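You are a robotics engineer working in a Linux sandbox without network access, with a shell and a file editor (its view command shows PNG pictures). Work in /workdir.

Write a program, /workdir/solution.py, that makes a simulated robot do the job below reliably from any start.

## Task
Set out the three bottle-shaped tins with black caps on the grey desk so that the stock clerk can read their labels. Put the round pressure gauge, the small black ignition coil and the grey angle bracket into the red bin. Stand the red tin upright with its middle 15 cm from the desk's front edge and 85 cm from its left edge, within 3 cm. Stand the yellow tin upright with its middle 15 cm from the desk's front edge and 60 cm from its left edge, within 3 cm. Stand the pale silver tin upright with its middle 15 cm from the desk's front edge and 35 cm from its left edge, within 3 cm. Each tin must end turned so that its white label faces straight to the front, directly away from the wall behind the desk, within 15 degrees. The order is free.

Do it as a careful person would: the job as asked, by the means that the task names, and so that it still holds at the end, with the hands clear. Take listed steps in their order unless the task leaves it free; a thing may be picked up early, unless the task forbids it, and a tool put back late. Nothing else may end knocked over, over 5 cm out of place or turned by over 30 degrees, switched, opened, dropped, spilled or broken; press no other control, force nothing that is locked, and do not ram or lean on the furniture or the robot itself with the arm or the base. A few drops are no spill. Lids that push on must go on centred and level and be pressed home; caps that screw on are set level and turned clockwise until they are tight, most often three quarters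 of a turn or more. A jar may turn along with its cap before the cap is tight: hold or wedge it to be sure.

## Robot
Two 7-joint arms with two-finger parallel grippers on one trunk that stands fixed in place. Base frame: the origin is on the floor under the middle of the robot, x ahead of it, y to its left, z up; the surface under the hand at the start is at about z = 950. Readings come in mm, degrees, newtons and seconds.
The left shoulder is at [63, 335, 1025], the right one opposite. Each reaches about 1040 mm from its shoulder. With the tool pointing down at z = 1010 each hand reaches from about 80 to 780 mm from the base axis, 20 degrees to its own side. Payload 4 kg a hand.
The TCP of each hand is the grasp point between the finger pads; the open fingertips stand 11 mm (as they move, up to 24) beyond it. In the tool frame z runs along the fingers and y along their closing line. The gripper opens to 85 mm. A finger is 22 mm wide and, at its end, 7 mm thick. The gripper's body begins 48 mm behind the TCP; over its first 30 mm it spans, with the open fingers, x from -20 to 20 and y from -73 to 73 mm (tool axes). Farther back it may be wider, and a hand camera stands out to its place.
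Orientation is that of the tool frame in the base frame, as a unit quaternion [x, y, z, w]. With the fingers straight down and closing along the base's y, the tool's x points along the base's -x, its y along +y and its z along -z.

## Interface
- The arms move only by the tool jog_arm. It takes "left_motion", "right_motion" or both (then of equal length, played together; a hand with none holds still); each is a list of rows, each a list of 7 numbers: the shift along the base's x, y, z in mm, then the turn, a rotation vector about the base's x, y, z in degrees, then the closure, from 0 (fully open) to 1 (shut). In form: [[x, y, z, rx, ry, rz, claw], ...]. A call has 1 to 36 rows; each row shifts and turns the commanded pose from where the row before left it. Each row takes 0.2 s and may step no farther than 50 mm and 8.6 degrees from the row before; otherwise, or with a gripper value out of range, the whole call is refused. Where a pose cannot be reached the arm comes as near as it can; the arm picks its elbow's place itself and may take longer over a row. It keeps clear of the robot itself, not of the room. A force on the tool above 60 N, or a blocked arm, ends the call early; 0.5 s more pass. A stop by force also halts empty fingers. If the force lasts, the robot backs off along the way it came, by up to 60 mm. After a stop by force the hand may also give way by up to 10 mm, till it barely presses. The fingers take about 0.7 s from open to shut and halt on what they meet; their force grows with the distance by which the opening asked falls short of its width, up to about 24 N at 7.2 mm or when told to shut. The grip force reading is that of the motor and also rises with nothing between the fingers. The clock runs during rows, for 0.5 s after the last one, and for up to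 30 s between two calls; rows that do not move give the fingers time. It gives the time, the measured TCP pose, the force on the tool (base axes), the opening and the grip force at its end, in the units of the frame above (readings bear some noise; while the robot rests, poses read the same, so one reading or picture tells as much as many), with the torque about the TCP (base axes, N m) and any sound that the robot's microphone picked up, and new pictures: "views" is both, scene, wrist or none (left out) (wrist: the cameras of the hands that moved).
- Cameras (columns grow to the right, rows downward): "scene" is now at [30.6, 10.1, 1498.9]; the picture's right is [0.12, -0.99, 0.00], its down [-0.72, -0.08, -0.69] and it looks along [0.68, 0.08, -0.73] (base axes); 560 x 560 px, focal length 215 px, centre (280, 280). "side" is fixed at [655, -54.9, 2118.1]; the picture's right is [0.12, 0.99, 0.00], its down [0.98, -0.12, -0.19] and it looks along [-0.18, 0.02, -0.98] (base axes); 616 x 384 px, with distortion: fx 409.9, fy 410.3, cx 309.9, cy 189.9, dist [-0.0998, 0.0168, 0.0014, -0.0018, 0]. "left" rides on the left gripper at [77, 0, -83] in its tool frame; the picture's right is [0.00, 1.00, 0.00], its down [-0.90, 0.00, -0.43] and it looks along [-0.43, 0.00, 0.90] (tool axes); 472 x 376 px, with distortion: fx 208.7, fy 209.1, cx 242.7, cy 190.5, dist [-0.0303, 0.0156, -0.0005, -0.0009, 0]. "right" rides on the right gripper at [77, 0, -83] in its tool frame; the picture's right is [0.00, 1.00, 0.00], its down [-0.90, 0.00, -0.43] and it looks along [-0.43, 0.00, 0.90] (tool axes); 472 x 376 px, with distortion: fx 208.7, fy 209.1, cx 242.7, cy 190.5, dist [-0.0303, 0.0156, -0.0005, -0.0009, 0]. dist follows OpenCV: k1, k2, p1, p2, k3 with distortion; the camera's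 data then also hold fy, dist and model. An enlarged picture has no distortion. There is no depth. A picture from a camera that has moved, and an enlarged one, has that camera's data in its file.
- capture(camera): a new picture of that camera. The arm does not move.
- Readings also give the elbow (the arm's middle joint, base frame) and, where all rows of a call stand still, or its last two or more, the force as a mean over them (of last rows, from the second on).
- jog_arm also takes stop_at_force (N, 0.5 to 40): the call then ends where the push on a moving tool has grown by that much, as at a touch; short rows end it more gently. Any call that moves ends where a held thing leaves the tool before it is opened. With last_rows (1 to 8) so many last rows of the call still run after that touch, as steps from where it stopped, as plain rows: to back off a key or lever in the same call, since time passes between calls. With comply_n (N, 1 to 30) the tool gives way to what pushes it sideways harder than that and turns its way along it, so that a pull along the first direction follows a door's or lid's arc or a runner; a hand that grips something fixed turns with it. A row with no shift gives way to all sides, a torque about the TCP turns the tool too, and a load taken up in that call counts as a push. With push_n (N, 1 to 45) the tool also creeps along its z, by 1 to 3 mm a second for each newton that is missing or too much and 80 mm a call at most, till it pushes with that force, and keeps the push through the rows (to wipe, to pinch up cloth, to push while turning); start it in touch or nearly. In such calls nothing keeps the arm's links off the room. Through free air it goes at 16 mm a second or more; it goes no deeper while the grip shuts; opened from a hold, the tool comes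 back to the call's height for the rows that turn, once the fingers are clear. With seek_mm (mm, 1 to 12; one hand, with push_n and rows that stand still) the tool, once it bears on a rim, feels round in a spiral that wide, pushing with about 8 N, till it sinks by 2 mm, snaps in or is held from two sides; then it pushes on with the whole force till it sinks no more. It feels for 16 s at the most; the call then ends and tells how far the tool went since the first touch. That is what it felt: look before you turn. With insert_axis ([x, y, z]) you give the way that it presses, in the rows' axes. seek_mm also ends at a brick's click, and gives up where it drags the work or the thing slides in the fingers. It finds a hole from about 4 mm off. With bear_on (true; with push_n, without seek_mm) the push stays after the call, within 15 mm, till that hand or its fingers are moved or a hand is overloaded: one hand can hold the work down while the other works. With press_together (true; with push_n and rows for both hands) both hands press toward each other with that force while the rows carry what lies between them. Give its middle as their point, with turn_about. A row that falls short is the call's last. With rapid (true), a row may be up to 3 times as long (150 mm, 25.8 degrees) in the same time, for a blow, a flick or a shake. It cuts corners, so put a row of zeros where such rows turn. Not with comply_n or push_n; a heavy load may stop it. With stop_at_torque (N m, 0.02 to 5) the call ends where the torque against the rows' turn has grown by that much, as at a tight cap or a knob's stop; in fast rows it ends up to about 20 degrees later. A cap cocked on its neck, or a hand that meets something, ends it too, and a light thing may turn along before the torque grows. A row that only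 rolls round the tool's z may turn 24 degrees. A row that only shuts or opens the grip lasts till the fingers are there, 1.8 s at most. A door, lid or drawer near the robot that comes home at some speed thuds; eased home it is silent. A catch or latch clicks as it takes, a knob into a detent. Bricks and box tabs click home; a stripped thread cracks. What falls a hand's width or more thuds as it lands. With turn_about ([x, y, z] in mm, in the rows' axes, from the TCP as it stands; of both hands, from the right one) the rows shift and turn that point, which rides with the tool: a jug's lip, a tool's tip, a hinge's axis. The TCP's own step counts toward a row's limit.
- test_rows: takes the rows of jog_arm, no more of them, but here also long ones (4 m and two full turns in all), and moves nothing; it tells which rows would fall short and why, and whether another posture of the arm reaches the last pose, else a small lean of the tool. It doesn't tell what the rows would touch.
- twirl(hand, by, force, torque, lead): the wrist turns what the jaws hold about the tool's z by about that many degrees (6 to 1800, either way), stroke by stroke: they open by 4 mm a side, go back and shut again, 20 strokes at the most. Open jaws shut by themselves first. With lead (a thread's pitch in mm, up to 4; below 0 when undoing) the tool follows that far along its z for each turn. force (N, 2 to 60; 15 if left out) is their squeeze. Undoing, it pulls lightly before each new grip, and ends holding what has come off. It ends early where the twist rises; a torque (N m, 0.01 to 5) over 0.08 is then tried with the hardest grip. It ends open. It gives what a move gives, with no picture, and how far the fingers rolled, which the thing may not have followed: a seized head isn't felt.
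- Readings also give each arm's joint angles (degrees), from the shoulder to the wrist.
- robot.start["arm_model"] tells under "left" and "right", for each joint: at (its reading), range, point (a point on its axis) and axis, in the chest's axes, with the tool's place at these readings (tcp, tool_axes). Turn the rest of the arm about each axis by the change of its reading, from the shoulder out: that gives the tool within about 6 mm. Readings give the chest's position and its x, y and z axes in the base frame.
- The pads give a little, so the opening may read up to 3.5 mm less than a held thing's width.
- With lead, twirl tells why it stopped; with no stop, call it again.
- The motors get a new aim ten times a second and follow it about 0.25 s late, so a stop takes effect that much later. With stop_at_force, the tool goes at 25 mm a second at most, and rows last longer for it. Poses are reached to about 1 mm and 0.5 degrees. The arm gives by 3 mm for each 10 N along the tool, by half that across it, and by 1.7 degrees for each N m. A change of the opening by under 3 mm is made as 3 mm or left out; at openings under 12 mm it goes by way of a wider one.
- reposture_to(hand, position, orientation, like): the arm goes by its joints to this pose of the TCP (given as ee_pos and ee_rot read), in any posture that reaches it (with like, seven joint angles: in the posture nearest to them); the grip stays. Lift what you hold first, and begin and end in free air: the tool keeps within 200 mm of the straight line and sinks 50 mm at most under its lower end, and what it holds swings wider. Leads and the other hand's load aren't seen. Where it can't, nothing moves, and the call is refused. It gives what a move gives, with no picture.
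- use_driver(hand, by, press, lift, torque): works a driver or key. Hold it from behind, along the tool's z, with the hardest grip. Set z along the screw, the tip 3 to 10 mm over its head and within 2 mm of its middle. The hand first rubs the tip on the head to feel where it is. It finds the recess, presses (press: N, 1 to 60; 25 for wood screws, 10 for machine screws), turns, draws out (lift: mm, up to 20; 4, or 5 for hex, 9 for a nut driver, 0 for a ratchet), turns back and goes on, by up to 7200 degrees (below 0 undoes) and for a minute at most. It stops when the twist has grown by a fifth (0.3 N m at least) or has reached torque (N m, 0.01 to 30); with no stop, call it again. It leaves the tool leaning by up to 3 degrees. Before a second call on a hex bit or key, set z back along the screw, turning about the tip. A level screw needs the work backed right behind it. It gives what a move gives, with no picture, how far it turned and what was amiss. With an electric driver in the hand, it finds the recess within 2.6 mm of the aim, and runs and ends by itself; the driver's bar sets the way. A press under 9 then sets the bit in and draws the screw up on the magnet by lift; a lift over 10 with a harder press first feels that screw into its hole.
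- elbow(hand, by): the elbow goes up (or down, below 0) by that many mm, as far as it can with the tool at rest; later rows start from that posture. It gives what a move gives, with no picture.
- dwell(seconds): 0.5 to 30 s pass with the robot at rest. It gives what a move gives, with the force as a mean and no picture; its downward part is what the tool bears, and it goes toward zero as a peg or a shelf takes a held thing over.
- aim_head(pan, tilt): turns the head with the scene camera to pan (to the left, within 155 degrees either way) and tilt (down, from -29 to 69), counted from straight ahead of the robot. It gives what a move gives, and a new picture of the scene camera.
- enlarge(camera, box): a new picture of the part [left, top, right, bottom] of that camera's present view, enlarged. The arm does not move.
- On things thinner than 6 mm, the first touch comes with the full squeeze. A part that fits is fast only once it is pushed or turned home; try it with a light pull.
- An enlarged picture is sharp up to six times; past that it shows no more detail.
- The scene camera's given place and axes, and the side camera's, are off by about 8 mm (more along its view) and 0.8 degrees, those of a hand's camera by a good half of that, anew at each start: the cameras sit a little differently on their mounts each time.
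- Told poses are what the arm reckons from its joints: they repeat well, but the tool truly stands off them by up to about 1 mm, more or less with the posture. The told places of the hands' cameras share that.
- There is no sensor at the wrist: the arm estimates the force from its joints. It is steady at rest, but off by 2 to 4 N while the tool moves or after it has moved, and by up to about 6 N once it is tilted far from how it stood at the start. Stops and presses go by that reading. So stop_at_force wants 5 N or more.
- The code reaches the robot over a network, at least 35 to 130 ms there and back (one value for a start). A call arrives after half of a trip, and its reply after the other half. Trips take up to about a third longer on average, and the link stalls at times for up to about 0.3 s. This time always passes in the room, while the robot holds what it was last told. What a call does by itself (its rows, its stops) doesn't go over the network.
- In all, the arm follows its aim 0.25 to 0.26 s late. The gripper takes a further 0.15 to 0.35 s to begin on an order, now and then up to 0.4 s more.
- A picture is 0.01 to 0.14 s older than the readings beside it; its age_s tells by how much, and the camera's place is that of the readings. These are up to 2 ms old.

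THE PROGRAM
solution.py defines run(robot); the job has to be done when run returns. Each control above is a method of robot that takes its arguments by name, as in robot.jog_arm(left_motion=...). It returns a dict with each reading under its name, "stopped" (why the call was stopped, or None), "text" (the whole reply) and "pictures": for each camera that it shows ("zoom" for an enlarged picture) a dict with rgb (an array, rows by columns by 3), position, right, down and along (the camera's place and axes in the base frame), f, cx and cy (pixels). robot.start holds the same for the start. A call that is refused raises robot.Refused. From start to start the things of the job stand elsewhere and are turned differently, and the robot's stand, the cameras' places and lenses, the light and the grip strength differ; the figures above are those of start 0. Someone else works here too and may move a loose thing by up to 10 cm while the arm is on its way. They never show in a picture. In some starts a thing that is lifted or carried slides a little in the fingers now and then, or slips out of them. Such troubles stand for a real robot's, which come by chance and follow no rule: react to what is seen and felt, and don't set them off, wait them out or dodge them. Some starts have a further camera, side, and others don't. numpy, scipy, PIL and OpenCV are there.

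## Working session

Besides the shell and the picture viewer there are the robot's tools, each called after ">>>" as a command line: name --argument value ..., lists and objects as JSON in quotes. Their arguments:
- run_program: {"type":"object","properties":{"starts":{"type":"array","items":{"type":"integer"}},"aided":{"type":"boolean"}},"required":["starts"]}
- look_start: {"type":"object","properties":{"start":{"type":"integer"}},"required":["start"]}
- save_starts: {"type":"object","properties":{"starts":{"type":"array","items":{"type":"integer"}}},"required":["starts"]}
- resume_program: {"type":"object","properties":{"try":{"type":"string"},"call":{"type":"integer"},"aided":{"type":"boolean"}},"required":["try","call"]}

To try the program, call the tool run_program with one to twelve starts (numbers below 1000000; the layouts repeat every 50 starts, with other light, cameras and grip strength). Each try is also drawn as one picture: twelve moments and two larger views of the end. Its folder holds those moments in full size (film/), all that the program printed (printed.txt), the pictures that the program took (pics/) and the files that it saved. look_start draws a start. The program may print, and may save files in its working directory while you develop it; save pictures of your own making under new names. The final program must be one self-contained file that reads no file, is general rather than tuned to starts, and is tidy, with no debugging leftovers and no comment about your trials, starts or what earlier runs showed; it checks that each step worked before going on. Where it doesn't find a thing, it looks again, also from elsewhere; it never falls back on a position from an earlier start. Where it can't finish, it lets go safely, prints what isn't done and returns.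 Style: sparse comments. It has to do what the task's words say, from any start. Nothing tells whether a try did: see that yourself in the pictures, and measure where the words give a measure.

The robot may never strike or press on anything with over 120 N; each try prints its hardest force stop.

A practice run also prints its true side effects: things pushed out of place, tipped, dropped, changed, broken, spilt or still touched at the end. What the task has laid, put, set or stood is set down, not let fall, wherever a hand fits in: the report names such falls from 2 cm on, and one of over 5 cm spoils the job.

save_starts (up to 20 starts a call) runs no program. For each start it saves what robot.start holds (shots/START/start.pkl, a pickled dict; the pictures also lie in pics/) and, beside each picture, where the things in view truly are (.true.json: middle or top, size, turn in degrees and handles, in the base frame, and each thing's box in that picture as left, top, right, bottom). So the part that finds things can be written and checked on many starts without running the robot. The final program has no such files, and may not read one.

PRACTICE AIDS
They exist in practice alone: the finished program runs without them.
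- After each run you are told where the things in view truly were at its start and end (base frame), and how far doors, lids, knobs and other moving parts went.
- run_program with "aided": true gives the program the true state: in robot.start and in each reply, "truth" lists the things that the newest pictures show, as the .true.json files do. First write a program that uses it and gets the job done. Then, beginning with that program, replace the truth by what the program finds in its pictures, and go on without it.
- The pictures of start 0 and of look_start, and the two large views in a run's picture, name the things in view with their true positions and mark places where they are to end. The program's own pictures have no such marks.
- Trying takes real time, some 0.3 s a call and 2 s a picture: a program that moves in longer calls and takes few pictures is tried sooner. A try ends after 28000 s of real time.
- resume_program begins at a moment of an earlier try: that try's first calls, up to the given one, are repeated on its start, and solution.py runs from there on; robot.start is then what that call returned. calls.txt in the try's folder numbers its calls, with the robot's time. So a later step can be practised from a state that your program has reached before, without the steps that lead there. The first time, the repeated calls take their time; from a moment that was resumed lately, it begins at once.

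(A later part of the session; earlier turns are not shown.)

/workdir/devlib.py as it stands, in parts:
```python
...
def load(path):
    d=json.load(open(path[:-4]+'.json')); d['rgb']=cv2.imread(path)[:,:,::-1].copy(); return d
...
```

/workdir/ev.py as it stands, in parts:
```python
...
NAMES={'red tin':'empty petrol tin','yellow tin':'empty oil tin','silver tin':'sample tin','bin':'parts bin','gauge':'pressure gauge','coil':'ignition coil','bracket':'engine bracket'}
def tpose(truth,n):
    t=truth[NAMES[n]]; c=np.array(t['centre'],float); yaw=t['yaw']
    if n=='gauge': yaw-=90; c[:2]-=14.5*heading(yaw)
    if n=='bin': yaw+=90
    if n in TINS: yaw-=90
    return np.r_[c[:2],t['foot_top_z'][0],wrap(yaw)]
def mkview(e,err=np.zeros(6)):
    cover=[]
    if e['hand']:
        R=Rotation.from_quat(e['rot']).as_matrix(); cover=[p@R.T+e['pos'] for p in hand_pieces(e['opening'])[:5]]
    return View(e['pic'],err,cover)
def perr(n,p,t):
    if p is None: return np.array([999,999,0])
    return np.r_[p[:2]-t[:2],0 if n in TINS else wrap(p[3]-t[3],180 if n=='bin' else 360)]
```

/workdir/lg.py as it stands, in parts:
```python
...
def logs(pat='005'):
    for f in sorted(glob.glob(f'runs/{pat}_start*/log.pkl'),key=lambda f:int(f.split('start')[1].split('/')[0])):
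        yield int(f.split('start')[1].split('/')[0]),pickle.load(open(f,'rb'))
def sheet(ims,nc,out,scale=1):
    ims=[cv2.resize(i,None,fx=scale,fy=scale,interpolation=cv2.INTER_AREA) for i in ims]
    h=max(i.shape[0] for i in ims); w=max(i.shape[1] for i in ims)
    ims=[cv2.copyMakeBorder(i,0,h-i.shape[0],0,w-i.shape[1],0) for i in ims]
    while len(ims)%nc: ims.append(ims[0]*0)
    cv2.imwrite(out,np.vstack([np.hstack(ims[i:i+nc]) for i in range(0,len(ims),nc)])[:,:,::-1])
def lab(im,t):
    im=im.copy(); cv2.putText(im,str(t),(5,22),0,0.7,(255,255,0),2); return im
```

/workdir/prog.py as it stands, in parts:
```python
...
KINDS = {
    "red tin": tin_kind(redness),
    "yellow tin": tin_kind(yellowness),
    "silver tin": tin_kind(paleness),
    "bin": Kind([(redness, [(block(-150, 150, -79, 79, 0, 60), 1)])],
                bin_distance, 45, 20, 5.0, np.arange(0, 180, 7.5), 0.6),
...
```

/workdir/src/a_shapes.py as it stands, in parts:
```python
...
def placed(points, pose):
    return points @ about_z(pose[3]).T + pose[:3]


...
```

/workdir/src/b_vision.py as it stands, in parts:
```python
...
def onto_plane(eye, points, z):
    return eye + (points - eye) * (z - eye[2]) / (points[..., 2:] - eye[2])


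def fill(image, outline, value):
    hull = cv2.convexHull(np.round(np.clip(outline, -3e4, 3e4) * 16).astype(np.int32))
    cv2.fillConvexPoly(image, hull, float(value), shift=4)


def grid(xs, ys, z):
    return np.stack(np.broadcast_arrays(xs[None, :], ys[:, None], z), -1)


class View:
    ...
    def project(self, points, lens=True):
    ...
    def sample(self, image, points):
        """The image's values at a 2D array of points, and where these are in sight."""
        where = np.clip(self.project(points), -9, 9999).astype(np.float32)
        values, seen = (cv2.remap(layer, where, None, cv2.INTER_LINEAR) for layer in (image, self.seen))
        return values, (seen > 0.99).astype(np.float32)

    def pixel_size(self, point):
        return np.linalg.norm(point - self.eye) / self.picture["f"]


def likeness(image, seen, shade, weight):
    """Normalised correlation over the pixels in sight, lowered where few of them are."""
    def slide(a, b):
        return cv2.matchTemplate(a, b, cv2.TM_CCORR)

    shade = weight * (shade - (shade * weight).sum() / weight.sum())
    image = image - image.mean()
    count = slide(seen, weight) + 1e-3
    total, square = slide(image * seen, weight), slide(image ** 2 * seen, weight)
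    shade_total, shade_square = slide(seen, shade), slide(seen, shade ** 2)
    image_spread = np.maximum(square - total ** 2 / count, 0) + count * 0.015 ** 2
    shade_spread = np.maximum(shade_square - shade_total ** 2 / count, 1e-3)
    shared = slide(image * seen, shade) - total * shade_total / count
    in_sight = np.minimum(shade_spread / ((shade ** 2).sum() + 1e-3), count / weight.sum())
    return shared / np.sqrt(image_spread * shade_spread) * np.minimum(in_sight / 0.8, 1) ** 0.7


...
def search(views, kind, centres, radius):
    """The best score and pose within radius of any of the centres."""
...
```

```bash
cd /workdir && cat collect.py && cat ev.py lg.py devlib.py t1.py tile.py build.sh
```

```text
import numpy as np, cv2, pickle
from scipy.spatial.transform import Rotation as Rot
SH={'left':np.array([62.,335,1025]),'right':np.array([62.,-335,1025])}
def ori(h,p,twist,lean=0):
    az=np.degrees(np.arctan2(p[1]-SH[h][1],p[0]-SH[h][0]))
    return Rot.from_euler('z',az,degrees=True)*Rot.from_euler('y',-lean,degrees=True)*Rot.from_euler('z',180+twist,degrees=True)*Rot.from_quat([0,1,0,0])
def need(h,p):
    d=np.hypot(*(np.array(p[:2])-SH[h][:2]))
    for l in range(0,60):
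        a,b=d-309.5*np.sin(np.radians(l)),p[2]-1025+309.5*np.cos(np.radians(l)); r=np.hypot(a,b)
        if r>712: continue
        el=np.degrees(np.arctan2(b,a)-np.arccos((r*r+314.3**2-420.8**2)/(2*r*314.3)))
        if 90+el-l<112: return l
    return 60
def run(robot):
    st = {'r': robot.start, 'left':None,'right':None}
    truth = {t['name']: t for t in robot.start.get('truth', [])}
    log=[]
    def rep(h,r,tag):
        st['r']=r
        for t in r.get('truth',[]): truth[t['name']]=t
        print(tag,h,r['time'],r[h+'_ee_pos'],r[h+'_joint angles'],r['stopped'],[r[k] for k in r if 'reach' in k])
        return r
    def keep(tag,r,cam,h=None):
        for t in r.get('truth',[]): truth[t['name']]=t
        s=st['r']
        log.append(dict(tag=tag,pic=r['pictures'][cam],hand=h,pos=h and s[h+'_ee_pos'],rot=h and s[h+'_ee_rot'],opening=h and s[h+'_opening'],truth=dict(truth)))
    def repo(h,p,twist):
        az=np.degrees(np.arctan2(p[1]-SH[h][1],p[0]-SH[h][0])); s=1 if h=='right' else -1
        r=robot.reposture_to(hand=h,position=list(p),orientation=list(ori(h,p,twist).as_quat()),like=[s*az,0,0,78,0,100,s*twist])
        st[h]=(np.array(p,float),twist,0); return rep(h,r,'repo')
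    def move(h,p,twist,lean=0,claw=0,tag=None,step=45,**kw):
        r=st['r']; p=np.array(p,float)
        p0=np.array(r[h+'_ee_pos']); R0=Rot.from_quat(r[h+'_ee_rot']); _,t0,l0=st[h]; lean=max(lean,need(h,p))
        n=int(max(1,np.ceil(np.linalg.norm(p-p0)/step),np.ceil((abs(twist-t0)+abs(lean-l0)+np.linalg.norm(p-p0)/5)/7)))
        rows=[]; pp,Rp=p0,R0
        for i in range(1,n+1):
            u=i/n; q=p0+u*(p-p0); R=ori(h,q,t0+u*(twist-t0),max(need(h,q),l0+u*(lean-l0)))
            rows.append(list(q-pp)+list(np.degrees((R*Rp.inv()).as_rotvec()))+[claw]); pp,Rp=q,R
        rows+=[[0]*6+[claw]]*2
        for i in range(0,len(rows),36):
            r=robot.jog_arm(**{h+'_motion':rows[i:i+36]},views='wrist' if tag and i+36>=len(rows) else 'none',**kw)
        st[h]=(p,twist,lean)
        rep(h,r,'move %s %s %s'%(p.round(),twist,lean))
        if tag: keep(tag,r,h,h)
    rows={}
    for h in SH:
        p=np.array(st['r'][h+'_ee_pos']); d=np.array([min(p[0],300),p[1],1200])-p
        rows[h+'_motion']=[list(d/5)+[0,0,0,0]]*5
    r=robot.jog_arm(**rows,views='none'); rep('left',r,'back'); rep('right',r,'back')
    repo('left',[330,470,1200],0); repo('right',[330,-470,1200],0)
    r=robot.aim_head(pan=0,tilt=45); keep('head',r,'scene'); c=r['pictures']['scene']
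    for y in (280,-60,-400):
        d=np.array([480,y,1000])-c['position']; z=d@c['along']
        u=c['cx']+c['f']*(d@c['right'])/z; v=c['cy']+c['f']*(d@c['down'])/z; s=c['f']*300/z
        keep('tile',robot.enlarge(camera='scene',box=[int(max(0,u-s)),int(v-s),int(min(560,u+s)),int(v+s)]),'zoom')
    move('left',[400,480,1200],0,25,tag='edge')
    move('left',[430,430,1200],-100,0,tag='edge')
    move('left',[430,430,1200],80,0,tag='edge')
    def at(n): return np.array(truth[n]['centre'])
    for n in ['sample tin','empty oil tin']:
        c=at(n); move('left',[c[0],c[1],1165],0,tag=n)
    move('left',[330,470,1200],0)
    c=at('empty petrol tin'); move('right',[c[0],c[1],1165],0,tag='empty petrol tin')
    c=at('parts bin'); move('right',[c[0]-40,c[1],1165],0,25,tag='parts bin')
    rng=np.random.default_rng(int(c[0]))
    for n in ['pressure gauge','ignition coil','engine bracket']:
        c=at(n); tw=float(rng.uniform(-150,150))
        move('right',[c[0],c[1],1165],tw,tag=n)
        if min(np.hypot(*(at(t)-c)[:2]) for t in ['sample tin','empty oil tin','empty petrol tin'])>175:
            move('right',[c[0],c[1],1070],tw,tag=n); move('right',[c[0],c[1],1165],tw)
    pickle.dump(log,open('log.pkl','wb'))
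    print(' '*3000)
from lg import *
from prog import *
import prog
NAMES={'red tin':'empty petrol tin','yellow tin':'empty oil tin','silver tin':'sample tin','bin':'parts bin','gauge':'pressure gauge','coil':'ignition coil','bracket':'engine bracket'}
def tpose(truth,n):
    t=truth[NAMES[n]]; c=np.array(t['centre'],float); yaw=t['yaw']
    if n=='gauge': yaw-=90; c[:2]-=14.5*heading(yaw)
    if n=='bin': yaw+=90
    if n in TINS: yaw-=90
    return np.r_[c[:2],t['foot_top_z'][0],wrap(yaw)]
def mkview(e,err=np.zeros(6)):
    cover=[]
    if e['hand']:
        R=Rotation.from_quat(e['rot']).as_matrix(); cover=[p@R.T+e['pos'] for p in hand_pieces(e['opening'])[:5]]
    return View(e['pic'],err,cover)
def perr(n,p,t):
    if p is None: return np.array([999,999,0])
    return np.r_[p[:2]-t[:2],0 if n in TINS else wrap(p[3]-t[3],180 if n=='bin' else 360)]
import pickle,glob,cv2,numpy as np
def logs(pat='005'):
    for f in sorted(glob.glob(f'runs/{pat}_start*/log.pkl'),key=lambda f:int(f.split('start')[1].split('/')[0])):
        yield int(f.split('start')[1].split('/')[0]),pickle.load(open(f,'rb'))
def sheet(ims,nc,out,scale=1):
    ims=[cv2.resize(i,None,fx=scale,fy=scale,interpolation=cv2.INTER_AREA) for i in ims]
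    h=max(i.shape[0] for i in ims); w=max(i.shape[1] for i in ims)
    ims=[cv2.copyMakeBorder(i,0,h-i.shape[0],0,w-i.shape[1],0) for i in ims]
    while len(ims)%nc: ims.append(ims[0]*0)
    cv2.imwrite(out,np.vstack([np.hstack(ims[i:i+nc]) for i in range(0,len(ims),nc)])[:,:,::-1])
def lab(im,t):
    im=im.copy(); cv2.putText(im,str(t),(5,22),0,0.7,(255,255,0),2); return im
import numpy as np, cv2, json
def load(path):
    d=json.load(open(path[:-4]+'.json')); d['rgb']=cv2.imread(path)[:,:,::-1].copy(); return d
def project(c,P):
    d=np.asarray(P,float)-np.array(c['position']); z=d@np.array(c['along'])
    x=d@np.array(c['right'])/z; y=d@np.array(c['down'])/z
    if 'dist' in c:
        k1,k2,p1,p2,k3=c['dist']; r2=x*x+y*y; g=1+k1*r2+k2*r2*r2
        x,y=x*g+2*p1*x*y+p2*(r2+2*x*x), y*g+p1*(r2+2*y*y)+2*p2*x*y
    return np.stack([c['cx']+c['f']*x,c['cy']+c.get('fy',c['f'])*y],-1)
def sample(c,P):
    uv=project(c,P).astype(np.float32); return cv2.remap(c['rgb'],uv[...,0],uv[...,1],cv2.INTER_LINEAR)
def plan(c,cen,yaw,z,half=60,res=0.25):
    s=np.arange(-half,half,res); a,b=np.meshgrid(s,-s); t=np.radians(yaw)
    P=np.stack([cen[0]+a*np.cos(t)-b*np.sin(t),cen[1]+a*np.sin(t)+b*np.cos(t),a*0+z],-1)
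    im=sample(c,P).copy()
    for k in range(-half//10*10,half,10):
        p=int((k+half)/res); col=(0,255,0) if k==0 else (0,120,160)
        im[::4,p%im.shape[1]]=col; im[p%im.shape[0],::4]=col
    return im
from ev import *
import time
cells=[np.array([x,y,950.]) for x in (330,530,730) for y in np.arange(-650,500,200)]
for s,L in logs():
    tiles=[mkview(e) for e in L if e['tag']=='tile']; out=[]
    for n,k in KINDS.items():
        t=tpose(L[0]['truth'],n); t0=time.time()
        sc,p,v=search(tiles,k,cells,105); dt=time.time()-t0
        far=[c for c in cells if np.abs(c[:2]-t[:2]).max()>150]
        sc2,p2,_=search(tiles,k,far,105) if s in (0,9,12,25) else (0,0,0)
        out.append('%s %.2f/%.2f %s %.0fs'%(n[:4],sc,sc2,perr(n,p,t).round().astype(int).tolist(),dt))
    print(s,' | '.join(out),flush=True)
import sys,cv2,numpy as np,os
out=sys.argv[1]; nc=int(sys.argv[2]); ims=[]
for f in sys.argv[3:]:
    im=cv2.imread(f); cv2.putText(im,os.path.basename(f)[:-4],(5,15),0,0.5,(0,255,255),1); ims.append(im)
h=max(i.shape[0] for i in ims); w=max(i.shape[1] for i in ims)
ims=[cv2.copyMakeBorder(i,0,h-i.shape[0],0,w-i.shape[1],0) for i in ims]
while len(ims)%nc: ims.append(ims[0]*0)
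cv2.imwrite(out,np.vstack([np.hstack(ims[i:i+nc]) for i in range(0,len(ims),nc)]))
#!/bin/bash
cd /workdir; cat src/[a-y]_*.py > ${1:-prog.py}
```

View /workdir/start0/pics/000_scene.png

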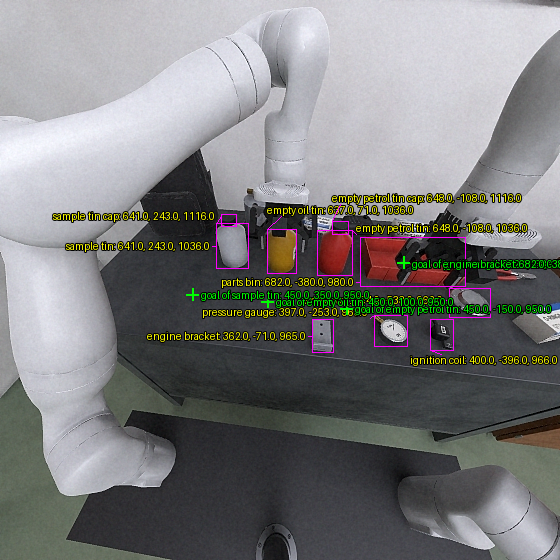

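```bash
cd /workdir && ./build.sh && cat > t2.py <<'E'
from ev import *
import time
for s,L in logs():
    out=[]
    for e in L:
        if e['tag'] not in NAMES.values(): continue
        n=[k for k in NAMES if NAMES[k]==e['tag']][0]; k=KINDS[n]
        t=tpose(e['truth'],n); t0=time.time(); v=mkview(e)
        sc,p,_=search([v],k,[t],110); dt=time.time()-t0
        out.append('%s%s %.2f %s'%(n[:4],'L' if e['pos'][2]<1100 else '',sc,perr(n,p,t).round().astype(int).tolist()))
    print(s,' | '.join(out),'%.1fs'%dt,flush=True)
E
python t2.py
```

```text
0 silv 0.72 [6, 5, 0] | yell 0.89 [8, 4, 0] | red  0.88 [0, -3, 0] | bin 0.82 [1, 3, 0] | gaug 0.89 [1, -2, 0] | gaugL 0.88 [0, -1, -2] | coil 0.69 [1, -4, 1] | coilL 0.63 [1, -4, -1] | brac 0.90 [-1, 0, 0] | bracL 0.86 [-1, 0, -1] 0.1s
4 silv 0.74 [2, 3, 0] | yell 0.90 [2, 3, 0] | red  0.89 [-2, -1, 0] | bin 0.85 [-1, 2, -1] | gaug 0.88 [-1, 0, -4] | gaugL 0.89 [0, 0, 0] | coil 0.71 [-2, -1, 0] | coilL 0.69 [-2, 1, 0] | brac 0.87 [-3, -1, 0] | bracL 0.83 [-3, -1, 0] 0.2s
7 silv 0.68 [6, -1, 0] | yell 0.87 [5, -3, 0] | red  0.92 [-7, -3, 0] | bin 0.83 [-5, 9, 1] | gaug 0.86 [-2, -5, 0] | gaugL 0.88 [-4, -6, 1] | coil 0.81 [5, 3, 0] | coilL 0.83 [4, 2, 0] | brac 0.88 [-1, -8, 0] | bracL 0.81 [-2, -7, 0] 0.2s
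9 silv 0.72 [1, 3, 0] | yell 0.86 [3, 3, 0] | red  0.95 [4, 2, 0] | bin 0.80 [2, 0, 0] | gaug 0.92 [-7, 0, 1] | gaugL 0.93 [-6, 0, 1] | coil 0.75 [-1, -7, 2] | coilL 0.79 [0, -6, -1] | brac 0.89 [-4, 2, 0] 0.2s
10 silv 0.22 [97, -109, 0] | yell 0.89 [-4, 4, 0] | red  0.94 [-5, -3, 0] | bin 0.84 [-4, 2, 1] | gaug 0.90 [2, -1, 0] | gaugL 0.89 [1, -2, 0] | coil 0.75 [2, 8, 0] | coilL 0.76 [3, 8, -2] | brac 0.81 [-6, -3, 1] | bracL 0.70 [-7, -2, 1] 0.2s
12 silv 0.69 [0, -1, 0] | yell 0.91 [-1, 0, 0] | red  0.95 [1, -1, 0] | bin 0.84 [3, 8, -1] | gaug 0.86 [2, 0, -1] | gaugL 0.87 [2, 0, -1] | coil 0.70 [2, -1, -2] | coilL 0.64 [2, -1, -1] | brac 0.92 [1, 1, 0] 0.1s
14 silv 0.67 [3, -1, 0] | yell 0.80 [4, -1, 0] | red  0.84 [2, -4, 0] | bin 0.82 [4, -3, 1] | gaug 0.90 [3, -5, 0] | gaugL 0.89 [2, -5, 0] | coil 0.78 [2, 1, -3] | coilL 0.76 [2, 1, 0] | brac 0.85 [2, -4, 1] | bracL 0.78 [3, -5, 0] 0.1s
17 silv 0.64 [-3, 1, 0] | yell 0.91 [-2, 1, 0] | red  0.94 [-1, -1, 0] | bin 0.84 [2, -2, 0] | gaug 0.87 [-5, -2, 4] | gaugL 0.89 [-5, -2, 2] | coil 0.80 [-5, 2, 1] | coilL 0.82 [-5, 2, 0] | brac 0.82 [-5, -1, 1] | bracL 0.85 [-4, -1, 0] 0.1s
22 silv 0.68 [-2, 0, 0] | yell 0.91 [-2, 1, 0] | red  0.90 [7, -1, 0] | bin 0.84 [10, 0, 1] | gaug 0.92 [-2, 6, 0] | gaugL 0.93 [0, 4, 0] | coil 0.72 [7, -6, 0] | coilL 0.72 [5, -5, 0] | brac 0.81 [7, 2, 1] | bracL 0.79 [6, 2, 1] 0.2s
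25 silv 0.62 [1, -2, 0] | yell 0.79 [0, -2, 0] | red  0.91 [1, 4, 0] | bin 0.84 [5, 5, 1] | gaug 0.83 [1, 5, -3] | gaugL 0.83 [3, 5, 1] | coil 0.83 [4, -2, 2] | coilL 0.84 [4, -2, 2] | brac 0.84 [1, 4, 0] | bracL 0.81 [1, 4, 1] 0.1s
27 silv 0.65 [5, -3, 0] | yell 0.89 [4, -5, 0] | red  0.84 [-1, -3, 0] | bin 0.77 [0, 14, -1] | gaug 0.91 [0, -1, -1] | gaugL 0.94 [0, -2, -1] | coil 0.68 [-2, 0, 2] | coilL 0.67 [-1, -1, 0] | brac 0.83 [-1, -4, -1] | bracL 0.76 [0, -3, -1] 0.2s
29 silv 0.71 [5, 4, 0] | yell 0.89 [6, 3, 0] | red  0.86 [4, 2, 0] | bin 0.81 [9, 1, 0] | gaug 0.83 [2, -2, -5] | gaugL 0.81 [4, 0, 0] | coil 0.68 [4, 1, -2] | coilL 0.62 [4, 0, -2] | brac 0.90 [-2, 2, 0] | bracL 0.89 [-2, 3, 0] 0.1s
```

```bash
cd /workdir && cat > t3.py <<'E'
from ev import *
ims=[]
for s,L in logs():
    for e in L:
        if e['tag']=='sample tin': ims.append(lab(e['pic']['rgb'],s))
sheet(ims,4,'v/silver.png',0.9)
E
python t3.py
```

```text
(no output)
```

View /workdir/v/silver.png

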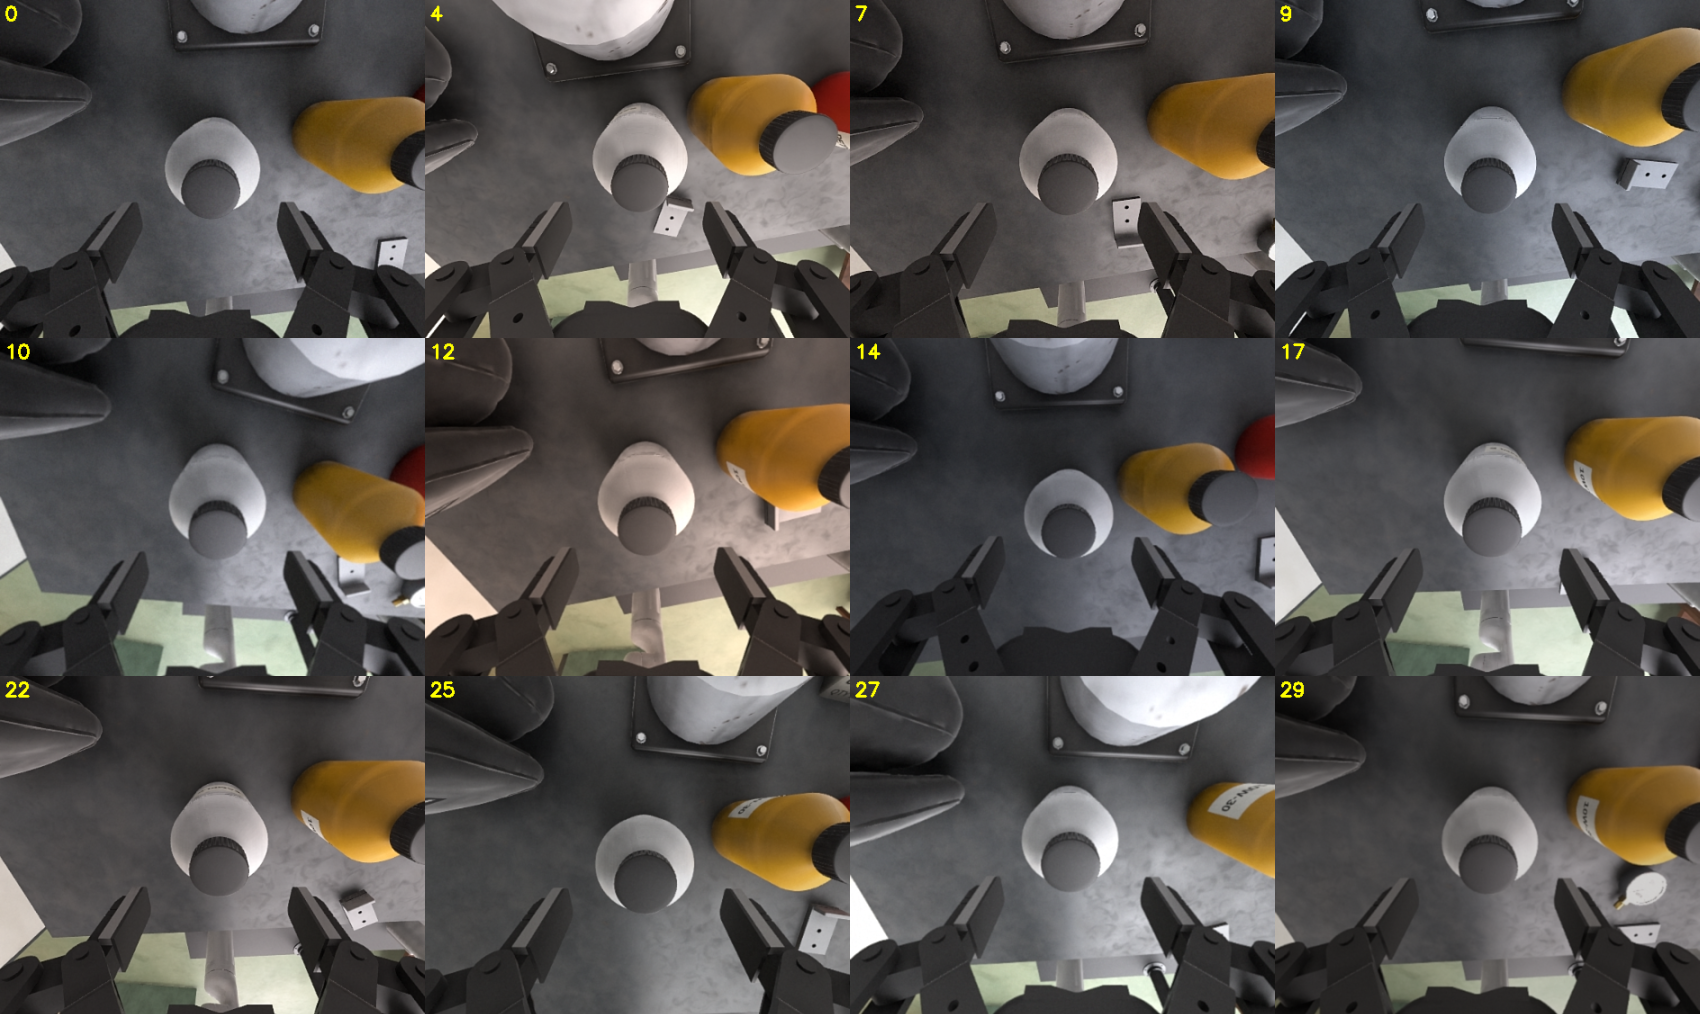

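```bash
cd /workdir && cp src/b_vision.py /tmp/b_old.py && python - <<'E'
s=open('src/b_vision.py').read()
a=s.index('def likeness'); 
new='''def slide(image, template):
    return cv2.matchTemplate(image, template, cv2.TM_CCORR)


def likeness(image, seen, shade, weight):
    """Normalised correlation over the pixels in sight, lowered where few of them are."""
    shade = weight * (shade - (shade * weight).sum() / weight.sum())
    image = image - image.mean()
    count = slide(seen, weight) + 1e-3
    total, square = slide(image * seen, weight), slide(image ** 2 * seen, weight)
    shade_total, shade_square = slide(seen, shade), slide(seen, shade ** 2)
    image_spread = np.maximum(square - total ** 2 / count, 0) + count * 0.015 ** 2
    shade_spread = np.maximum(shade_square - shade_total ** 2 / count, 1e-3)
    shared = slide(image * seen, shade) - total * shade_total / count
    in_sight = np.minimum(shade_spread / ((shade ** 2).sum() + 1e-3), count / weight.sum())
    return shared / np.sqrt(image_spread * shade_spread) * np.minimum(in_sight / 0.8, 1) ** 0.7


import os
SIG=float(os.environ.get('SIG',1.0)); EPS=float(os.environ.get('EPS',0.01)); MIX=float(os.environ.get('MIX',0.5))
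def slopes(image, blur):
    smooth = cv2.GaussianBlur(image, (0, 0), blur)
    return np.dstack([cv2.Sobel(smooth, cv2.CV_32F, i, 1 - i, scale=blur / 8) for i in (0, 1)])


def edge_likeness(edges, seen, shade, known, blur):
    """How much of the drawn outline has an edge of the same direction in the picture."""
    drawn = slopes(shade, blur) * known[..., None]
    strength = np.linalg.norm(drawn, axis=-1)
    return slide(edges, drawn) / np.maximum(slide(seen, strength), 0.8 * strength.sum() + 1e-3)


def match(view, kind, pose, radius, yaws, grain, peaks=1):
    """Slides the thing's drawn look over a plan of the picture; gives the best scores and poses."""
    z = pose[2] + kind.plane
    anchor = np.array([pose[0], pose[1], z])

    def flat(points, yaw):
        return onto_plane(view.eye, placed(points, np.r_[pose[:3], yaw]), z)[:, :2]

    spread = np.vstack([flat(kind.corners, yaw) for yaw in yaws])
    low, high = spread.min(0) - kind.margin, spread.max(0) + kind.margin
    if (high - low).max() > 700:
        return []
    size = np.ceil((high - low) / grain).astype(int) + 1
    steps = int(np.ceil(radius / grain))
    xs, ys = (low[i] + grain * np.arange(-steps, size[i] + steps) for i in (0, 1))
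    blur = max(0.4, 0.45 * grain / view.pixel_size(anchor))
    rgb, seen = view.sample(cv2.GaussianBlur(view.rgb, (0, 0), blur), grid(xs, ys, z))
    if seen.sum() < 0.1 * size.prod():
        return []
    images = [feature(rgb).astype(np.float32) for feature, _ in kind.layers]
    soft = SIG * (kind.grain / grain) ** 0.5
    edges = [slopes(image, soft) for image in images]
    edges = [e * (seen / np.sqrt((e ** 2).sum(-1) + EPS ** 2))[..., None] for e in edges]
    border = cv2.getStructuringElement(cv2.MORPH_ELLIPSE, (2 * round(kind.margin / grain) + 1,) * 2)
    maps = []
    for yaw in yaws:
        scores = 0
        for image, edge, (_, pieces) in zip(images, edges, kind.layers):
            shade, body, free = np.zeros((3, size[1], size[0]), np.float32)
            for piece, value in pieces:
                outline = (flat(piece, yaw) - low) / grain
                fill(shade, outline, value or 0)
                fill(free, outline, value is None)
                fill(body, outline, 1)
            weight = cv2.dilate(body, border) * (1 - free)
            known = (cv2.GaussianBlur(free, (0, 0), soft) < 0.05).astype(np.float32)
            scores = scores + (1 - MIX) * likeness(image, seen, shade, weight) + MIX * edge_likeness(edge, seen, shade, known, soft)
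        maps.append(scores / len(images))
    best, turn, found = np.max(maps, 0), np.argmax(maps, 0), []
    for _ in range(peaks):
        _, score, _, cell = cv2.minMaxLoc(best)
        found.append((score, np.r_[pose[:2] + (np.array(cell) - steps) * grain, pose[2], yaws[turn[cell[::-1]]]]))
        cv2.circle(best, cell, round(30 / grain), 0, -1)
    return found


def settle(view, kind, pose):
    """Sharpens a rough pose."""
    turning = len(kind.yaws) > 1
    for radius, step, grain in ((4, 4, 0.6), (2, 1.5, 0.35), (1, 0.7, 0.35)):
        yaws = pose[3] + step * np.arange(-2, 3) if turning else kind.yaws
        score, pose = (match(view, kind, pose, radius * kind.grain, yaws, grain * kind.grain) or [(0.0, pose)])[0]
    return score, pose


def search(views, kind, centres, radius):
    """The best score and pose within radius of any of the centres."""
    rough = [(*peak, view) for view in views for centre in centres if view.eye[2] > centre[2] + kind.plane + 100
             for peak in match(view, kind, np.r_[centre[:3], 0], radius, kind.yaws, kind.grain, 3)]
    rough = sorted((r for r in rough if r[0] > 0.25), key=lambda r: -r[0])[:5]
    return max(((*settle(view, kind, pose), view) for _, pose, view in rough),
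               key=lambda r: r[0], default=(0.0, None, None))
'''
open('src/b_vision.py','w').write(s[:a]+new)
E
./build.sh && cat > t4.py <<'E'
# true / false scores for head tiles and wrist views
from ev import *
import sys,time,collections
only=sys.argv[1].split(',') if len(sys.argv)>1 else None
cells=[np.array([x,y,950.]) for x in (330,530,730) for y in np.arange(-650,500,200)]
R=collections.defaultdict(lambda:dict(t=[],f=[],flip=0,miss=0))
def false(views,k,cs,t,rad):
    rough=[(*p,v) for v in views for c in cs if v.eye[2]>1050+k.plane for p in match(v,k,np.r_[c[:3],0],rad,k.yaws,k.grain,3)]
    rough=[r for r in rough if np.hypot(*(r[1][:2]-t[:2]))>(110 if k is KINDS['bin'] else 50)]
    rough=sorted(rough,key=lambda r:-r[0])[:4]
    res=[settle(v,k,p) for _,p,v in rough]
    return max([(s,p) for s,p in res if np.hypot(*(p[:2]-t[:2]))>45],key=lambda r:r[0],default=(0,None))
for s,L in logs():
    tiles=[mkview(e) for e in L if e['tag']=='tile']
    for n,k in KINDS.items():
        if only and n[:3] not in only: continue
        t=tpose(L[0]['truth'],n)
        jobs=[('head',tiles)]+[('wrist',[mkview(e)]) for e in L if e['tag']==NAMES[n]]
        for tag,vs in jobs:
            sc,p,v=search(vs,k,[t+(17,-23,0,0)],110); e=perr(n,p,t); r=R[n,tag]
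            r['t'].append(sc); r['flip']+=abs(e[2])>20; r['miss']+=np.hypot(*e[:2])>40
            if tag=='head' and s not in (0,9,12,25,4,22): continue
            cs=cells if tag=='head' else [t+(a,b,0,0) for a in (-100,100) for b in (-100,100)]
            r['f'].append(false(vs,k,cs,t,105)[0])
for key,r in R.items():
    print(key,'true',np.sort(r['t'])[[0,1,len(r['t'])//2,-1]].round(2),'false',np.sort(r['f'])[-3:].round(2),'flip',r['flip'],'miss',r['miss'])
E
export OMP_NUM_THREADS=1; (time MIX=0 python t4.py > /tmp/m0.txt) 2>&1 | grep real & (MIX=1 python t4.py > /tmp/m1.txt); wait; cat /tmp/m0.txt; echo; cat /tmp/m1.txt
```

```text
real	7m0.054s
('red tin', 'head') true [0.84 0.86 0.89 0.92] false [0.65 0.65 0.66] flip 0 miss 0
('red tin', 'wrist') true [0.84 0.85 0.91 0.95] false [0.37 0.38 0.39] flip 0 miss 0
('yellow tin', 'head') true [0.85 0.88 0.9  0.93] false [0.4  0.42 0.48] flip 0 miss 0
('yellow tin', 'wrist') true [0.79 0.8  0.89 0.91] false [0.4  0.4  0.42] flip 0 miss 0
('silver tin', 'head') true [0.86 0.89 0.93 0.94] false [0.55 0.56 0.61] flip 0 miss 0
('silver tin', 'wrist') true [0.24 0.62 0.69 0.74] false [0.41 0.41 0.43] flip 0 miss 1
('bin', 'head') true [0.77 0.79 0.85 0.9 ] false [0.54 0.55 0.56] flip 0 miss 0
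('bin', 'wrist') true [0.77 0.8  0.84 0.85] false [0 0 0] flip 0 miss 0
('gauge', 'head') true [0.85 0.86 0.92 0.95] false [0.68 0.7  0.73] flip 0 miss 0
('gauge', 'wrist') true [0.82 0.83 0.89 0.94] false [0.68 0.72 0.73] flip 0 miss 0
('coil', 'head') true [0.69 0.72 0.77 0.82] false [0.61 0.63 0.63] flip 3 miss 0
('coil', 'wrist') true [0.62 0.63 0.75 0.84] false [0.55 0.55 0.56] flip 0 miss 0
('bracket', 'head') true [0.89 0.89 0.92 0.93] false [0.63 0.67 0.67] flip 0 miss 0
('bracket', 'wrist') true [0.69 0.76 0.84 0.92] false [0.65 0.66 0.67] flip 0 miss 0

('red tin', 'head') true [0.64 0.68 0.76 0.82] false [0.38 0.4  0.43] flip 0 miss 0
('red tin', 'wrist') true [0.83 0.87 0.94 0.97] false [0.42 0.43 0.47] flip 0 miss 0
('yellow tin', 'head') true [0.67 0.71 0.79 0.87] false [0.28 0.3  0.35] flip 0 miss 0
('yellow tin', 'wrist') true [0.79 0.8  0.84 0.91] false [0.33 0.37 0.39] flip 0 miss 0
('silver tin', 'head') true [0.72 0.76 0.92 0.93] false [0.45 0.49 0.52] flip 0 miss 0
('silver tin', 'wrist') true [0.57 0.84 0.88 0.93] false [0.44 0.44 0.5 ] flip 0 miss 0
('bin', 'head') true [0.71 0.81 0.84 0.95] false [0.56 0.59 0.64] flip 0 miss 0
('bin', 'wrist') true [0.75 0.77 0.8  0.9 ] false [0.51 0.52 0.54] flip 0 miss 0
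('gauge', 'head') true [0.54 0.62 0.74 0.78] false [0.59 0.6  0.6 ] flip 1 miss 1
('gauge', 'wrist') true [0.53 0.55 0.64 0.78] false [0.57 0.61 0.61] flip 3 miss 2
('coil', 'head') true [0.67 0.69 0.72 0.78] false [0.64 0.67 0.67] flip 1 miss 0
('coil', 'wrist') true [0.64 0.67 0.79 0.87] false [0.63 0.65 0.65] flip 0 miss 0
('bracket', 'head') true [0.85 0.88 0.9  0.92] false [0.57 0.59 0.62] flip 0 miss 0
('bracket', 'wrist') true [0.89 0.9  0.93 0.95] false [0.62 0.71 0.72] flip 0 miss 0
```

```bash
cd /workdir && cat > t5.py <<'E'
from ev import *
ims=[]
for s,L in logs():
    for e in L:
        if s==10 and e['tag']=='sample tin': print(e['pos'],tpose(e['truth'],'silver tin'),tpose(L[0]['truth'],'silver tin'),tpose(L[-1]['truth'],'silver tin'))
    if s not in (0,7,12,17,27,29): continue
    for n in ('coil','gauge'):
        t=tpose(L[0]['truth'],n); k=KINDS[n]
        es=[e for e in L if e['tag']==NAMES[n]][-1:]
        for vs in ([mkview(e) for e in L if e['tag']=='tile'],[mkview(e) for e in L if e['tag']==NAMES[n]][:1],[mkview(e) for e in es]):
            sc,p,v=search(vs,k,[t],40)
            a=np.arange(-70,70,0.7); P=placed(grid(a,-a,k.plane),np.r_[p[:3],t[3]])
            im=v.sample(v.rgb,P)[0]; ims.append(lab((255*(im/255)**0.7).astype(np.uint8),'%d %.2f'%(s,sc)))
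sheet(ims,6,'v/parts.png')
E
python t5.py
```

```text
[556.4, 386.7, 1165.0] [556. 386. 950. 103.] [556. 386. 950. 103.] [556. 386. 950. 103.]
```

View /workdir/v/parts.png

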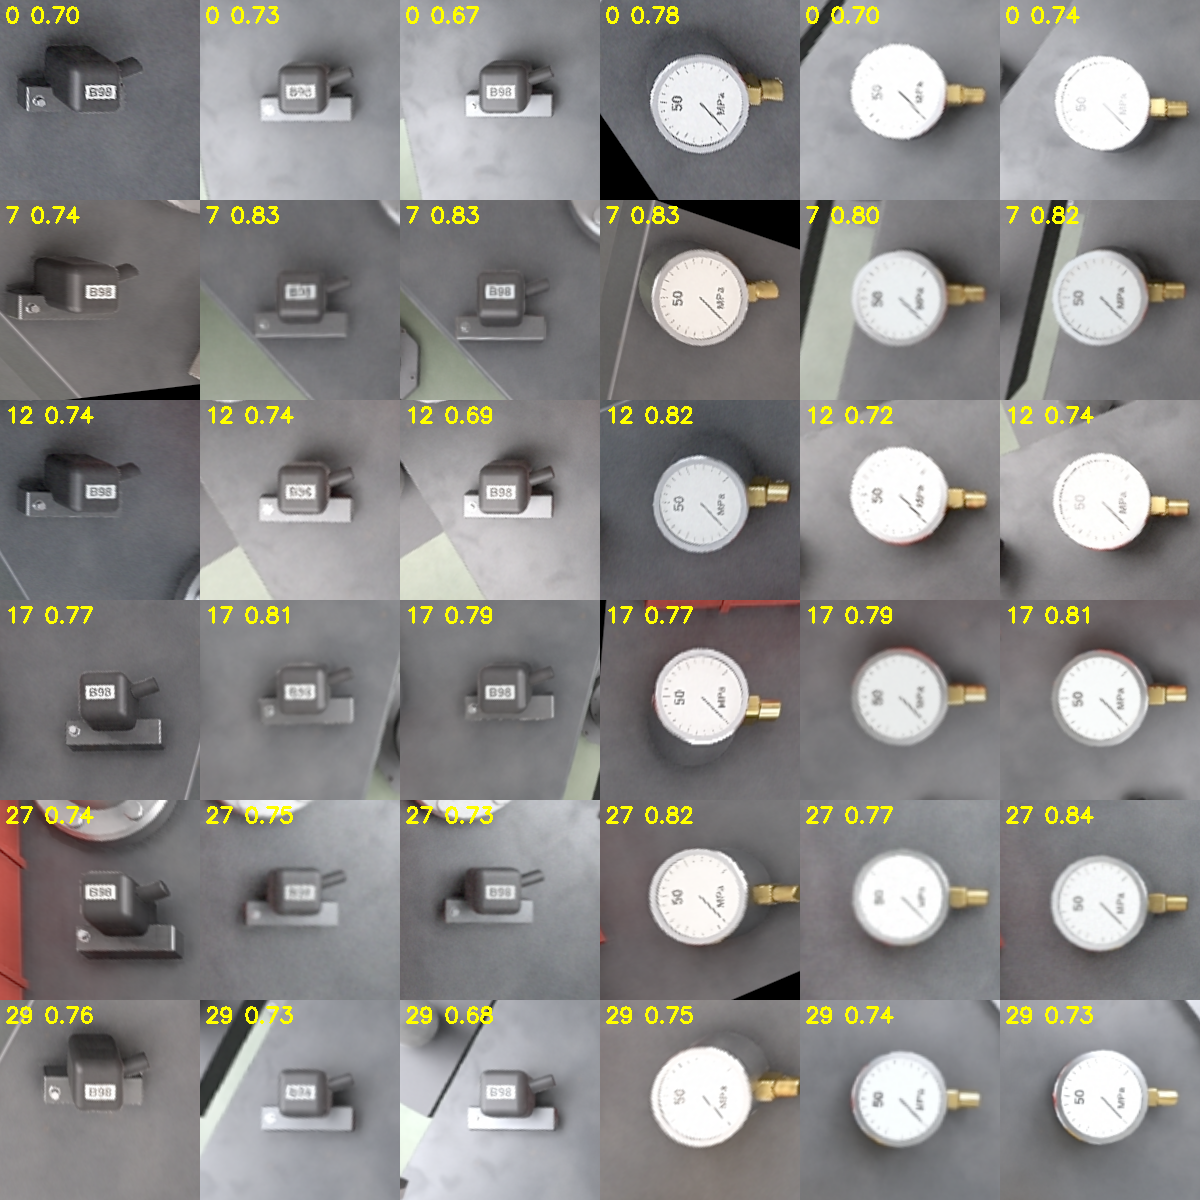

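```bash
cd /workdir && cat > t6.py <<'E'
from ev import *
ims=[]
for s,L in logs():
    for e in L:
        if e['tag']=='sample tin':
            v=mkview(e); im=e['pic']['rgb'].copy(); im[...,0]=np.where(v.seen<0.5,160,im[...,0]); 
            t=tpose(e['truth'],'silver tin')
            for q in v.project(placed(KINDS['silver tin'].corners,t)): cv2.circle(im,tuple(q.round().astype(int).tolist()),1,(0,255,0),-1)
            R=Rotation.from_quat(e['rot']).as_matrix()
            print(s,((v.eye-e['pos'])@R).round(),(v.axes[:,2]@R).round(2),e['pic']['f'],e['pic']['rgb'].shape)
            if s in (10,14,25,0): ims.append(lab(im,s))
sheet(ims,2,'v/mask.png')
E
python t6.py
```

```text
0 [ 78.  -0. -83.] [-0.43  0.    0.9 ] 208.7 (376, 472, 3)
4 [ 76.   1. -83.] [-0.43 -0.    0.9 ] 208.7 (376, 472, 3)
7 [ 78.   1. -84.] [-0.43 -0.    0.9 ] 208.7 (376, 472, 3)
9 [ 77.   1. -83.] [-0.43 -0.    0.9 ] 208.7 (376, 472, 3)
10 [ 76.  -0. -83.] [-0.43 -0.    0.9 ] 208.7 (376, 472, 3)
12 [ 77.  -1. -83.] [-0.43 -0.    0.9 ] 208.7 (376, 472, 3)
14 [ 78.   0. -83.] [-0.43  0.    0.9 ] 208.7 (376, 472, 3)
17 [ 76.   1. -84.] [-0.43  0.    0.9 ] 208.7 (376, 472, 3)
22 [ 78.  -0. -83.] [-0.43  0.    0.9 ] 208.7 (376, 472, 3)
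25 [ 78.  -1. -83.] [-0.43  0.    0.9 ] 208.7 (376, 472, 3)
27 [ 78.   1. -84.] [-0.43  0.    0.9 ] 208.7 (376, 472, 3)
29 [ 78.  -0. -84.] [-0.43 -0.    0.9 ] 208.7 (376, 472, 3)
```

View /workdir/v/mask.png

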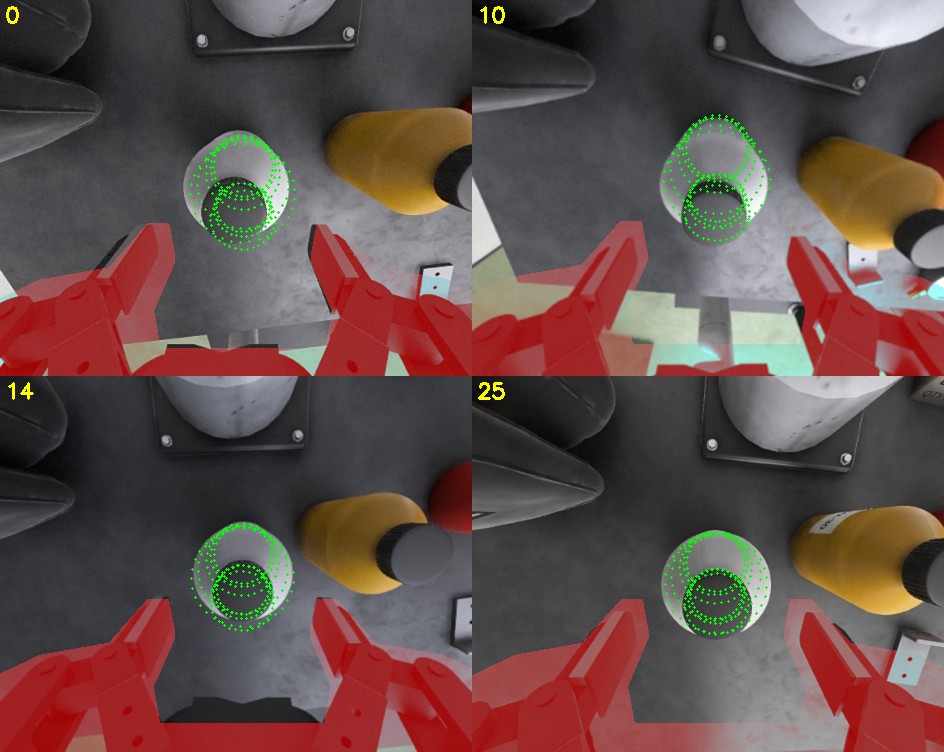

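```bash
cd /workdir && cat > t7.py <<'E'
from ev import *
for s,L in logs():
    for e in L:
        if e['tag']=='sample tin' and s==10:
            v=mkview(e); t=tpose(e['truth'],'silver tin'); k=KINDS['silver tin']
            for rad in (20,60,110):
                r=match(v,k,t,rad,k.yaws,k.grain,3); print(rad,[(round(a,2),(b-t)[:2].round()) for a,b in r],settle(v,k,r[0][1]))
E
MIX=0 python t7.py
```

```text
20 [(0.53, array([-6.,  3.])), (0.0, array([-21., -21.])), (0.0, array([-21., -21.]))] (0.5301225781440735, array([551.8 , 387.95, 950.  ,   0.  ]))
60 [(0.53, array([-6.,  3.])), (0.18, array([-39.,  60.])), (0.13, array([-42., -60.]))] (0.5301225781440735, array([551.8 , 387.95, 950.  ,   0.  ]))
110 [(0.6, array([102., -87.])), (0.53, array([-6.,  3.])), (0.48, array([ 99., -57.]))] (0.22256888449192047, array([652.6 , 276.95, 950.  ,   0.  ]))
```

```bash
cd /workdir && cat > t8.py <<'E'
from ev import *
ims=[]
for s,L in logs():
    for n in KINDS:
        d=tpose(L[-1]['truth'],n)-tpose(L[0]['truth'],n)
        if np.abs(d).max()>2: print('moved',s,n,d)
    if s not in (0,10,25,29): continue
    for e in L:
        if e['tag'] in('edge','head'):
            v=mkview(e); xs=np.arange(800,0,-2.5); ys=np.arange(1000,-100,-2.5)
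            P=grid(xs,ys,950.).transpose(1,0,2); im,seen=v.sample(v.rgb,P)
            ims.append(lab((255*(im/255)**0.7*(0.4+0.6*seen[...,None])).astype(np.uint8),s))
sheet(ims,4,'v/edges.png')
t=L[0]['truth']
for k,v in t.items(): print(k,{a:b for a,b in v.items() if a in('centre','top','size','yaw','foot_top_z')})
E
python t8.py; python - <<'E'
import pickle
s=pickle.load(open('/workdir/shots/0/start.pkl','rb'))
print([j['range'] for j in s['arm_model']['left']['joints']] if 'joints' in s['arm_model']['left'] else s['arm_model']['left'])
E
```

```text
pressure gauge {'centre': [480.0, 39.0, 963.0], 'size': [64.0, 93.0, 26.0], 'yaw': -127.0, 'foot_top_z': [950.0, 976.0]}
parts bin {'centre': [661.0, -285.0, 980.0], 'size': [160.0, 300.0, 60.0], 'yaw': 88.0, 'foot_top_z': [950.0, 1010.0]}
ignition coil {'centre': [359.0, -354.0, 966.0], 'size': [72.0, 46.0, 32.0], 'yaw': 28.0, 'foot_top_z': [950.0, 982.0]}
engine bracket {'centre': [362.0, 9.0, 965.0], 'size': [90.0, 50.0, 30.0], 'yaw': 90.0, 'foot_top_z': [950.0, 980.0]}
empty petrol tin {'centre': [694.0, -68.0, 1036.0], 'size': [96.0, 96.0, 172.0], 'yaw': 137.0, 'foot_top_z': [950.0, 1122.0]}
grey desk {'top': [650.0, -60.0, 950.0], 'size': [1540.0, 620.0], 'yaw': -90.0}
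empty oil tin {'centre': [645.0, 123.0, 1036.0], 'size': [96.0, 96.0, 172.0], 'yaw': -165.0, 'foot_top_z': [950.0, 1122.0]}
sample tin {'centre': [632.0, 289.0, 1036.0], 'size': [96.0, 96.0, 172.0], 'yaw': -38.0, 'foot_top_z': [950.0, 1122.0]}
empty oil tin cap {'centre': [645.0, 123.0, 1116.0], 'size': [45.0, 45.0, 18.0], 'yaw': -165.0, 'foot_top_z': [1107.0, 1125.0]}
sample tin cap {'centre': [632.0, 289.0, 1116.0], 'size': [45.0, 45.0, 18.0], 'yaw': -38.0, 'foot_top_z': [1107.0, 1125.0]}
empty petrol tin cap {'centre': [694.0, -68.0, 1116.0], 'size': [45.0, 45.0, 18.0], 'yaw': 137.0, 'foot_top_z': [1107.0, 1125.0]}
end cover {'centre': [523.0, -483.0, 962.0], 'size': [105.0, 108.0, 24.0], 'yaw': -114.0, 'foot_top_z': [950.0, 974.0]}
seal box {'centre': [451.0, -645.0, 980.0], 'size': [110.0, 75.0, 60.0], 'yaw': -71.0, 'foot_top_z': [950.0, 1010.0]}
pliers {'centre': [658.0, -677.0, 958.0], 'size': [173.0, 40.0, 16.0], 'yaw': -91.0, 'foot_top_z': [948.0, 967.0]}
{'at': [30.91, 26.06, -8.43, 49.08, 3.85, 105.06, 142.52], 'range': [[-175.0, 175.0], [-126.0, 126.0], [-175.0, 175.0], [2.0, 145.0], [-175.0, 175.0], [-117.0, 117.0], [-175.0, 175.0]], 'point': [[60.0, 330.0, -128.4], [62.8, 334.6, 0.0], [145.3, 292.6, 189.0], [220.7, 240.1, 378.4], [376.4, 112.7, 433.0], [457.5, 50.3, 460.5], [457.4, 50.2, 293.1]], 'axis': [[0.0, 0.0, -1.0], [0.5137, 0.858, 0.0], [0.3769, -0.2257, 0.8983], [0.6211, 0.7811, -0.0644], [0.7661, -0.5877, 0.26], [0.6086, 0.7935, 0.0004], [0.0003, 0.0003, -1.0]], 'slides': [False, False, False, False, False, False, False], 'tcp': [457.5, 50.2, 151.0], 'tool_axes': [[-1.0, 0.0001, -0.0003], [0.0001, 1.0, 0.0003], [0.0003, 0.0003, -1.0]]}
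```

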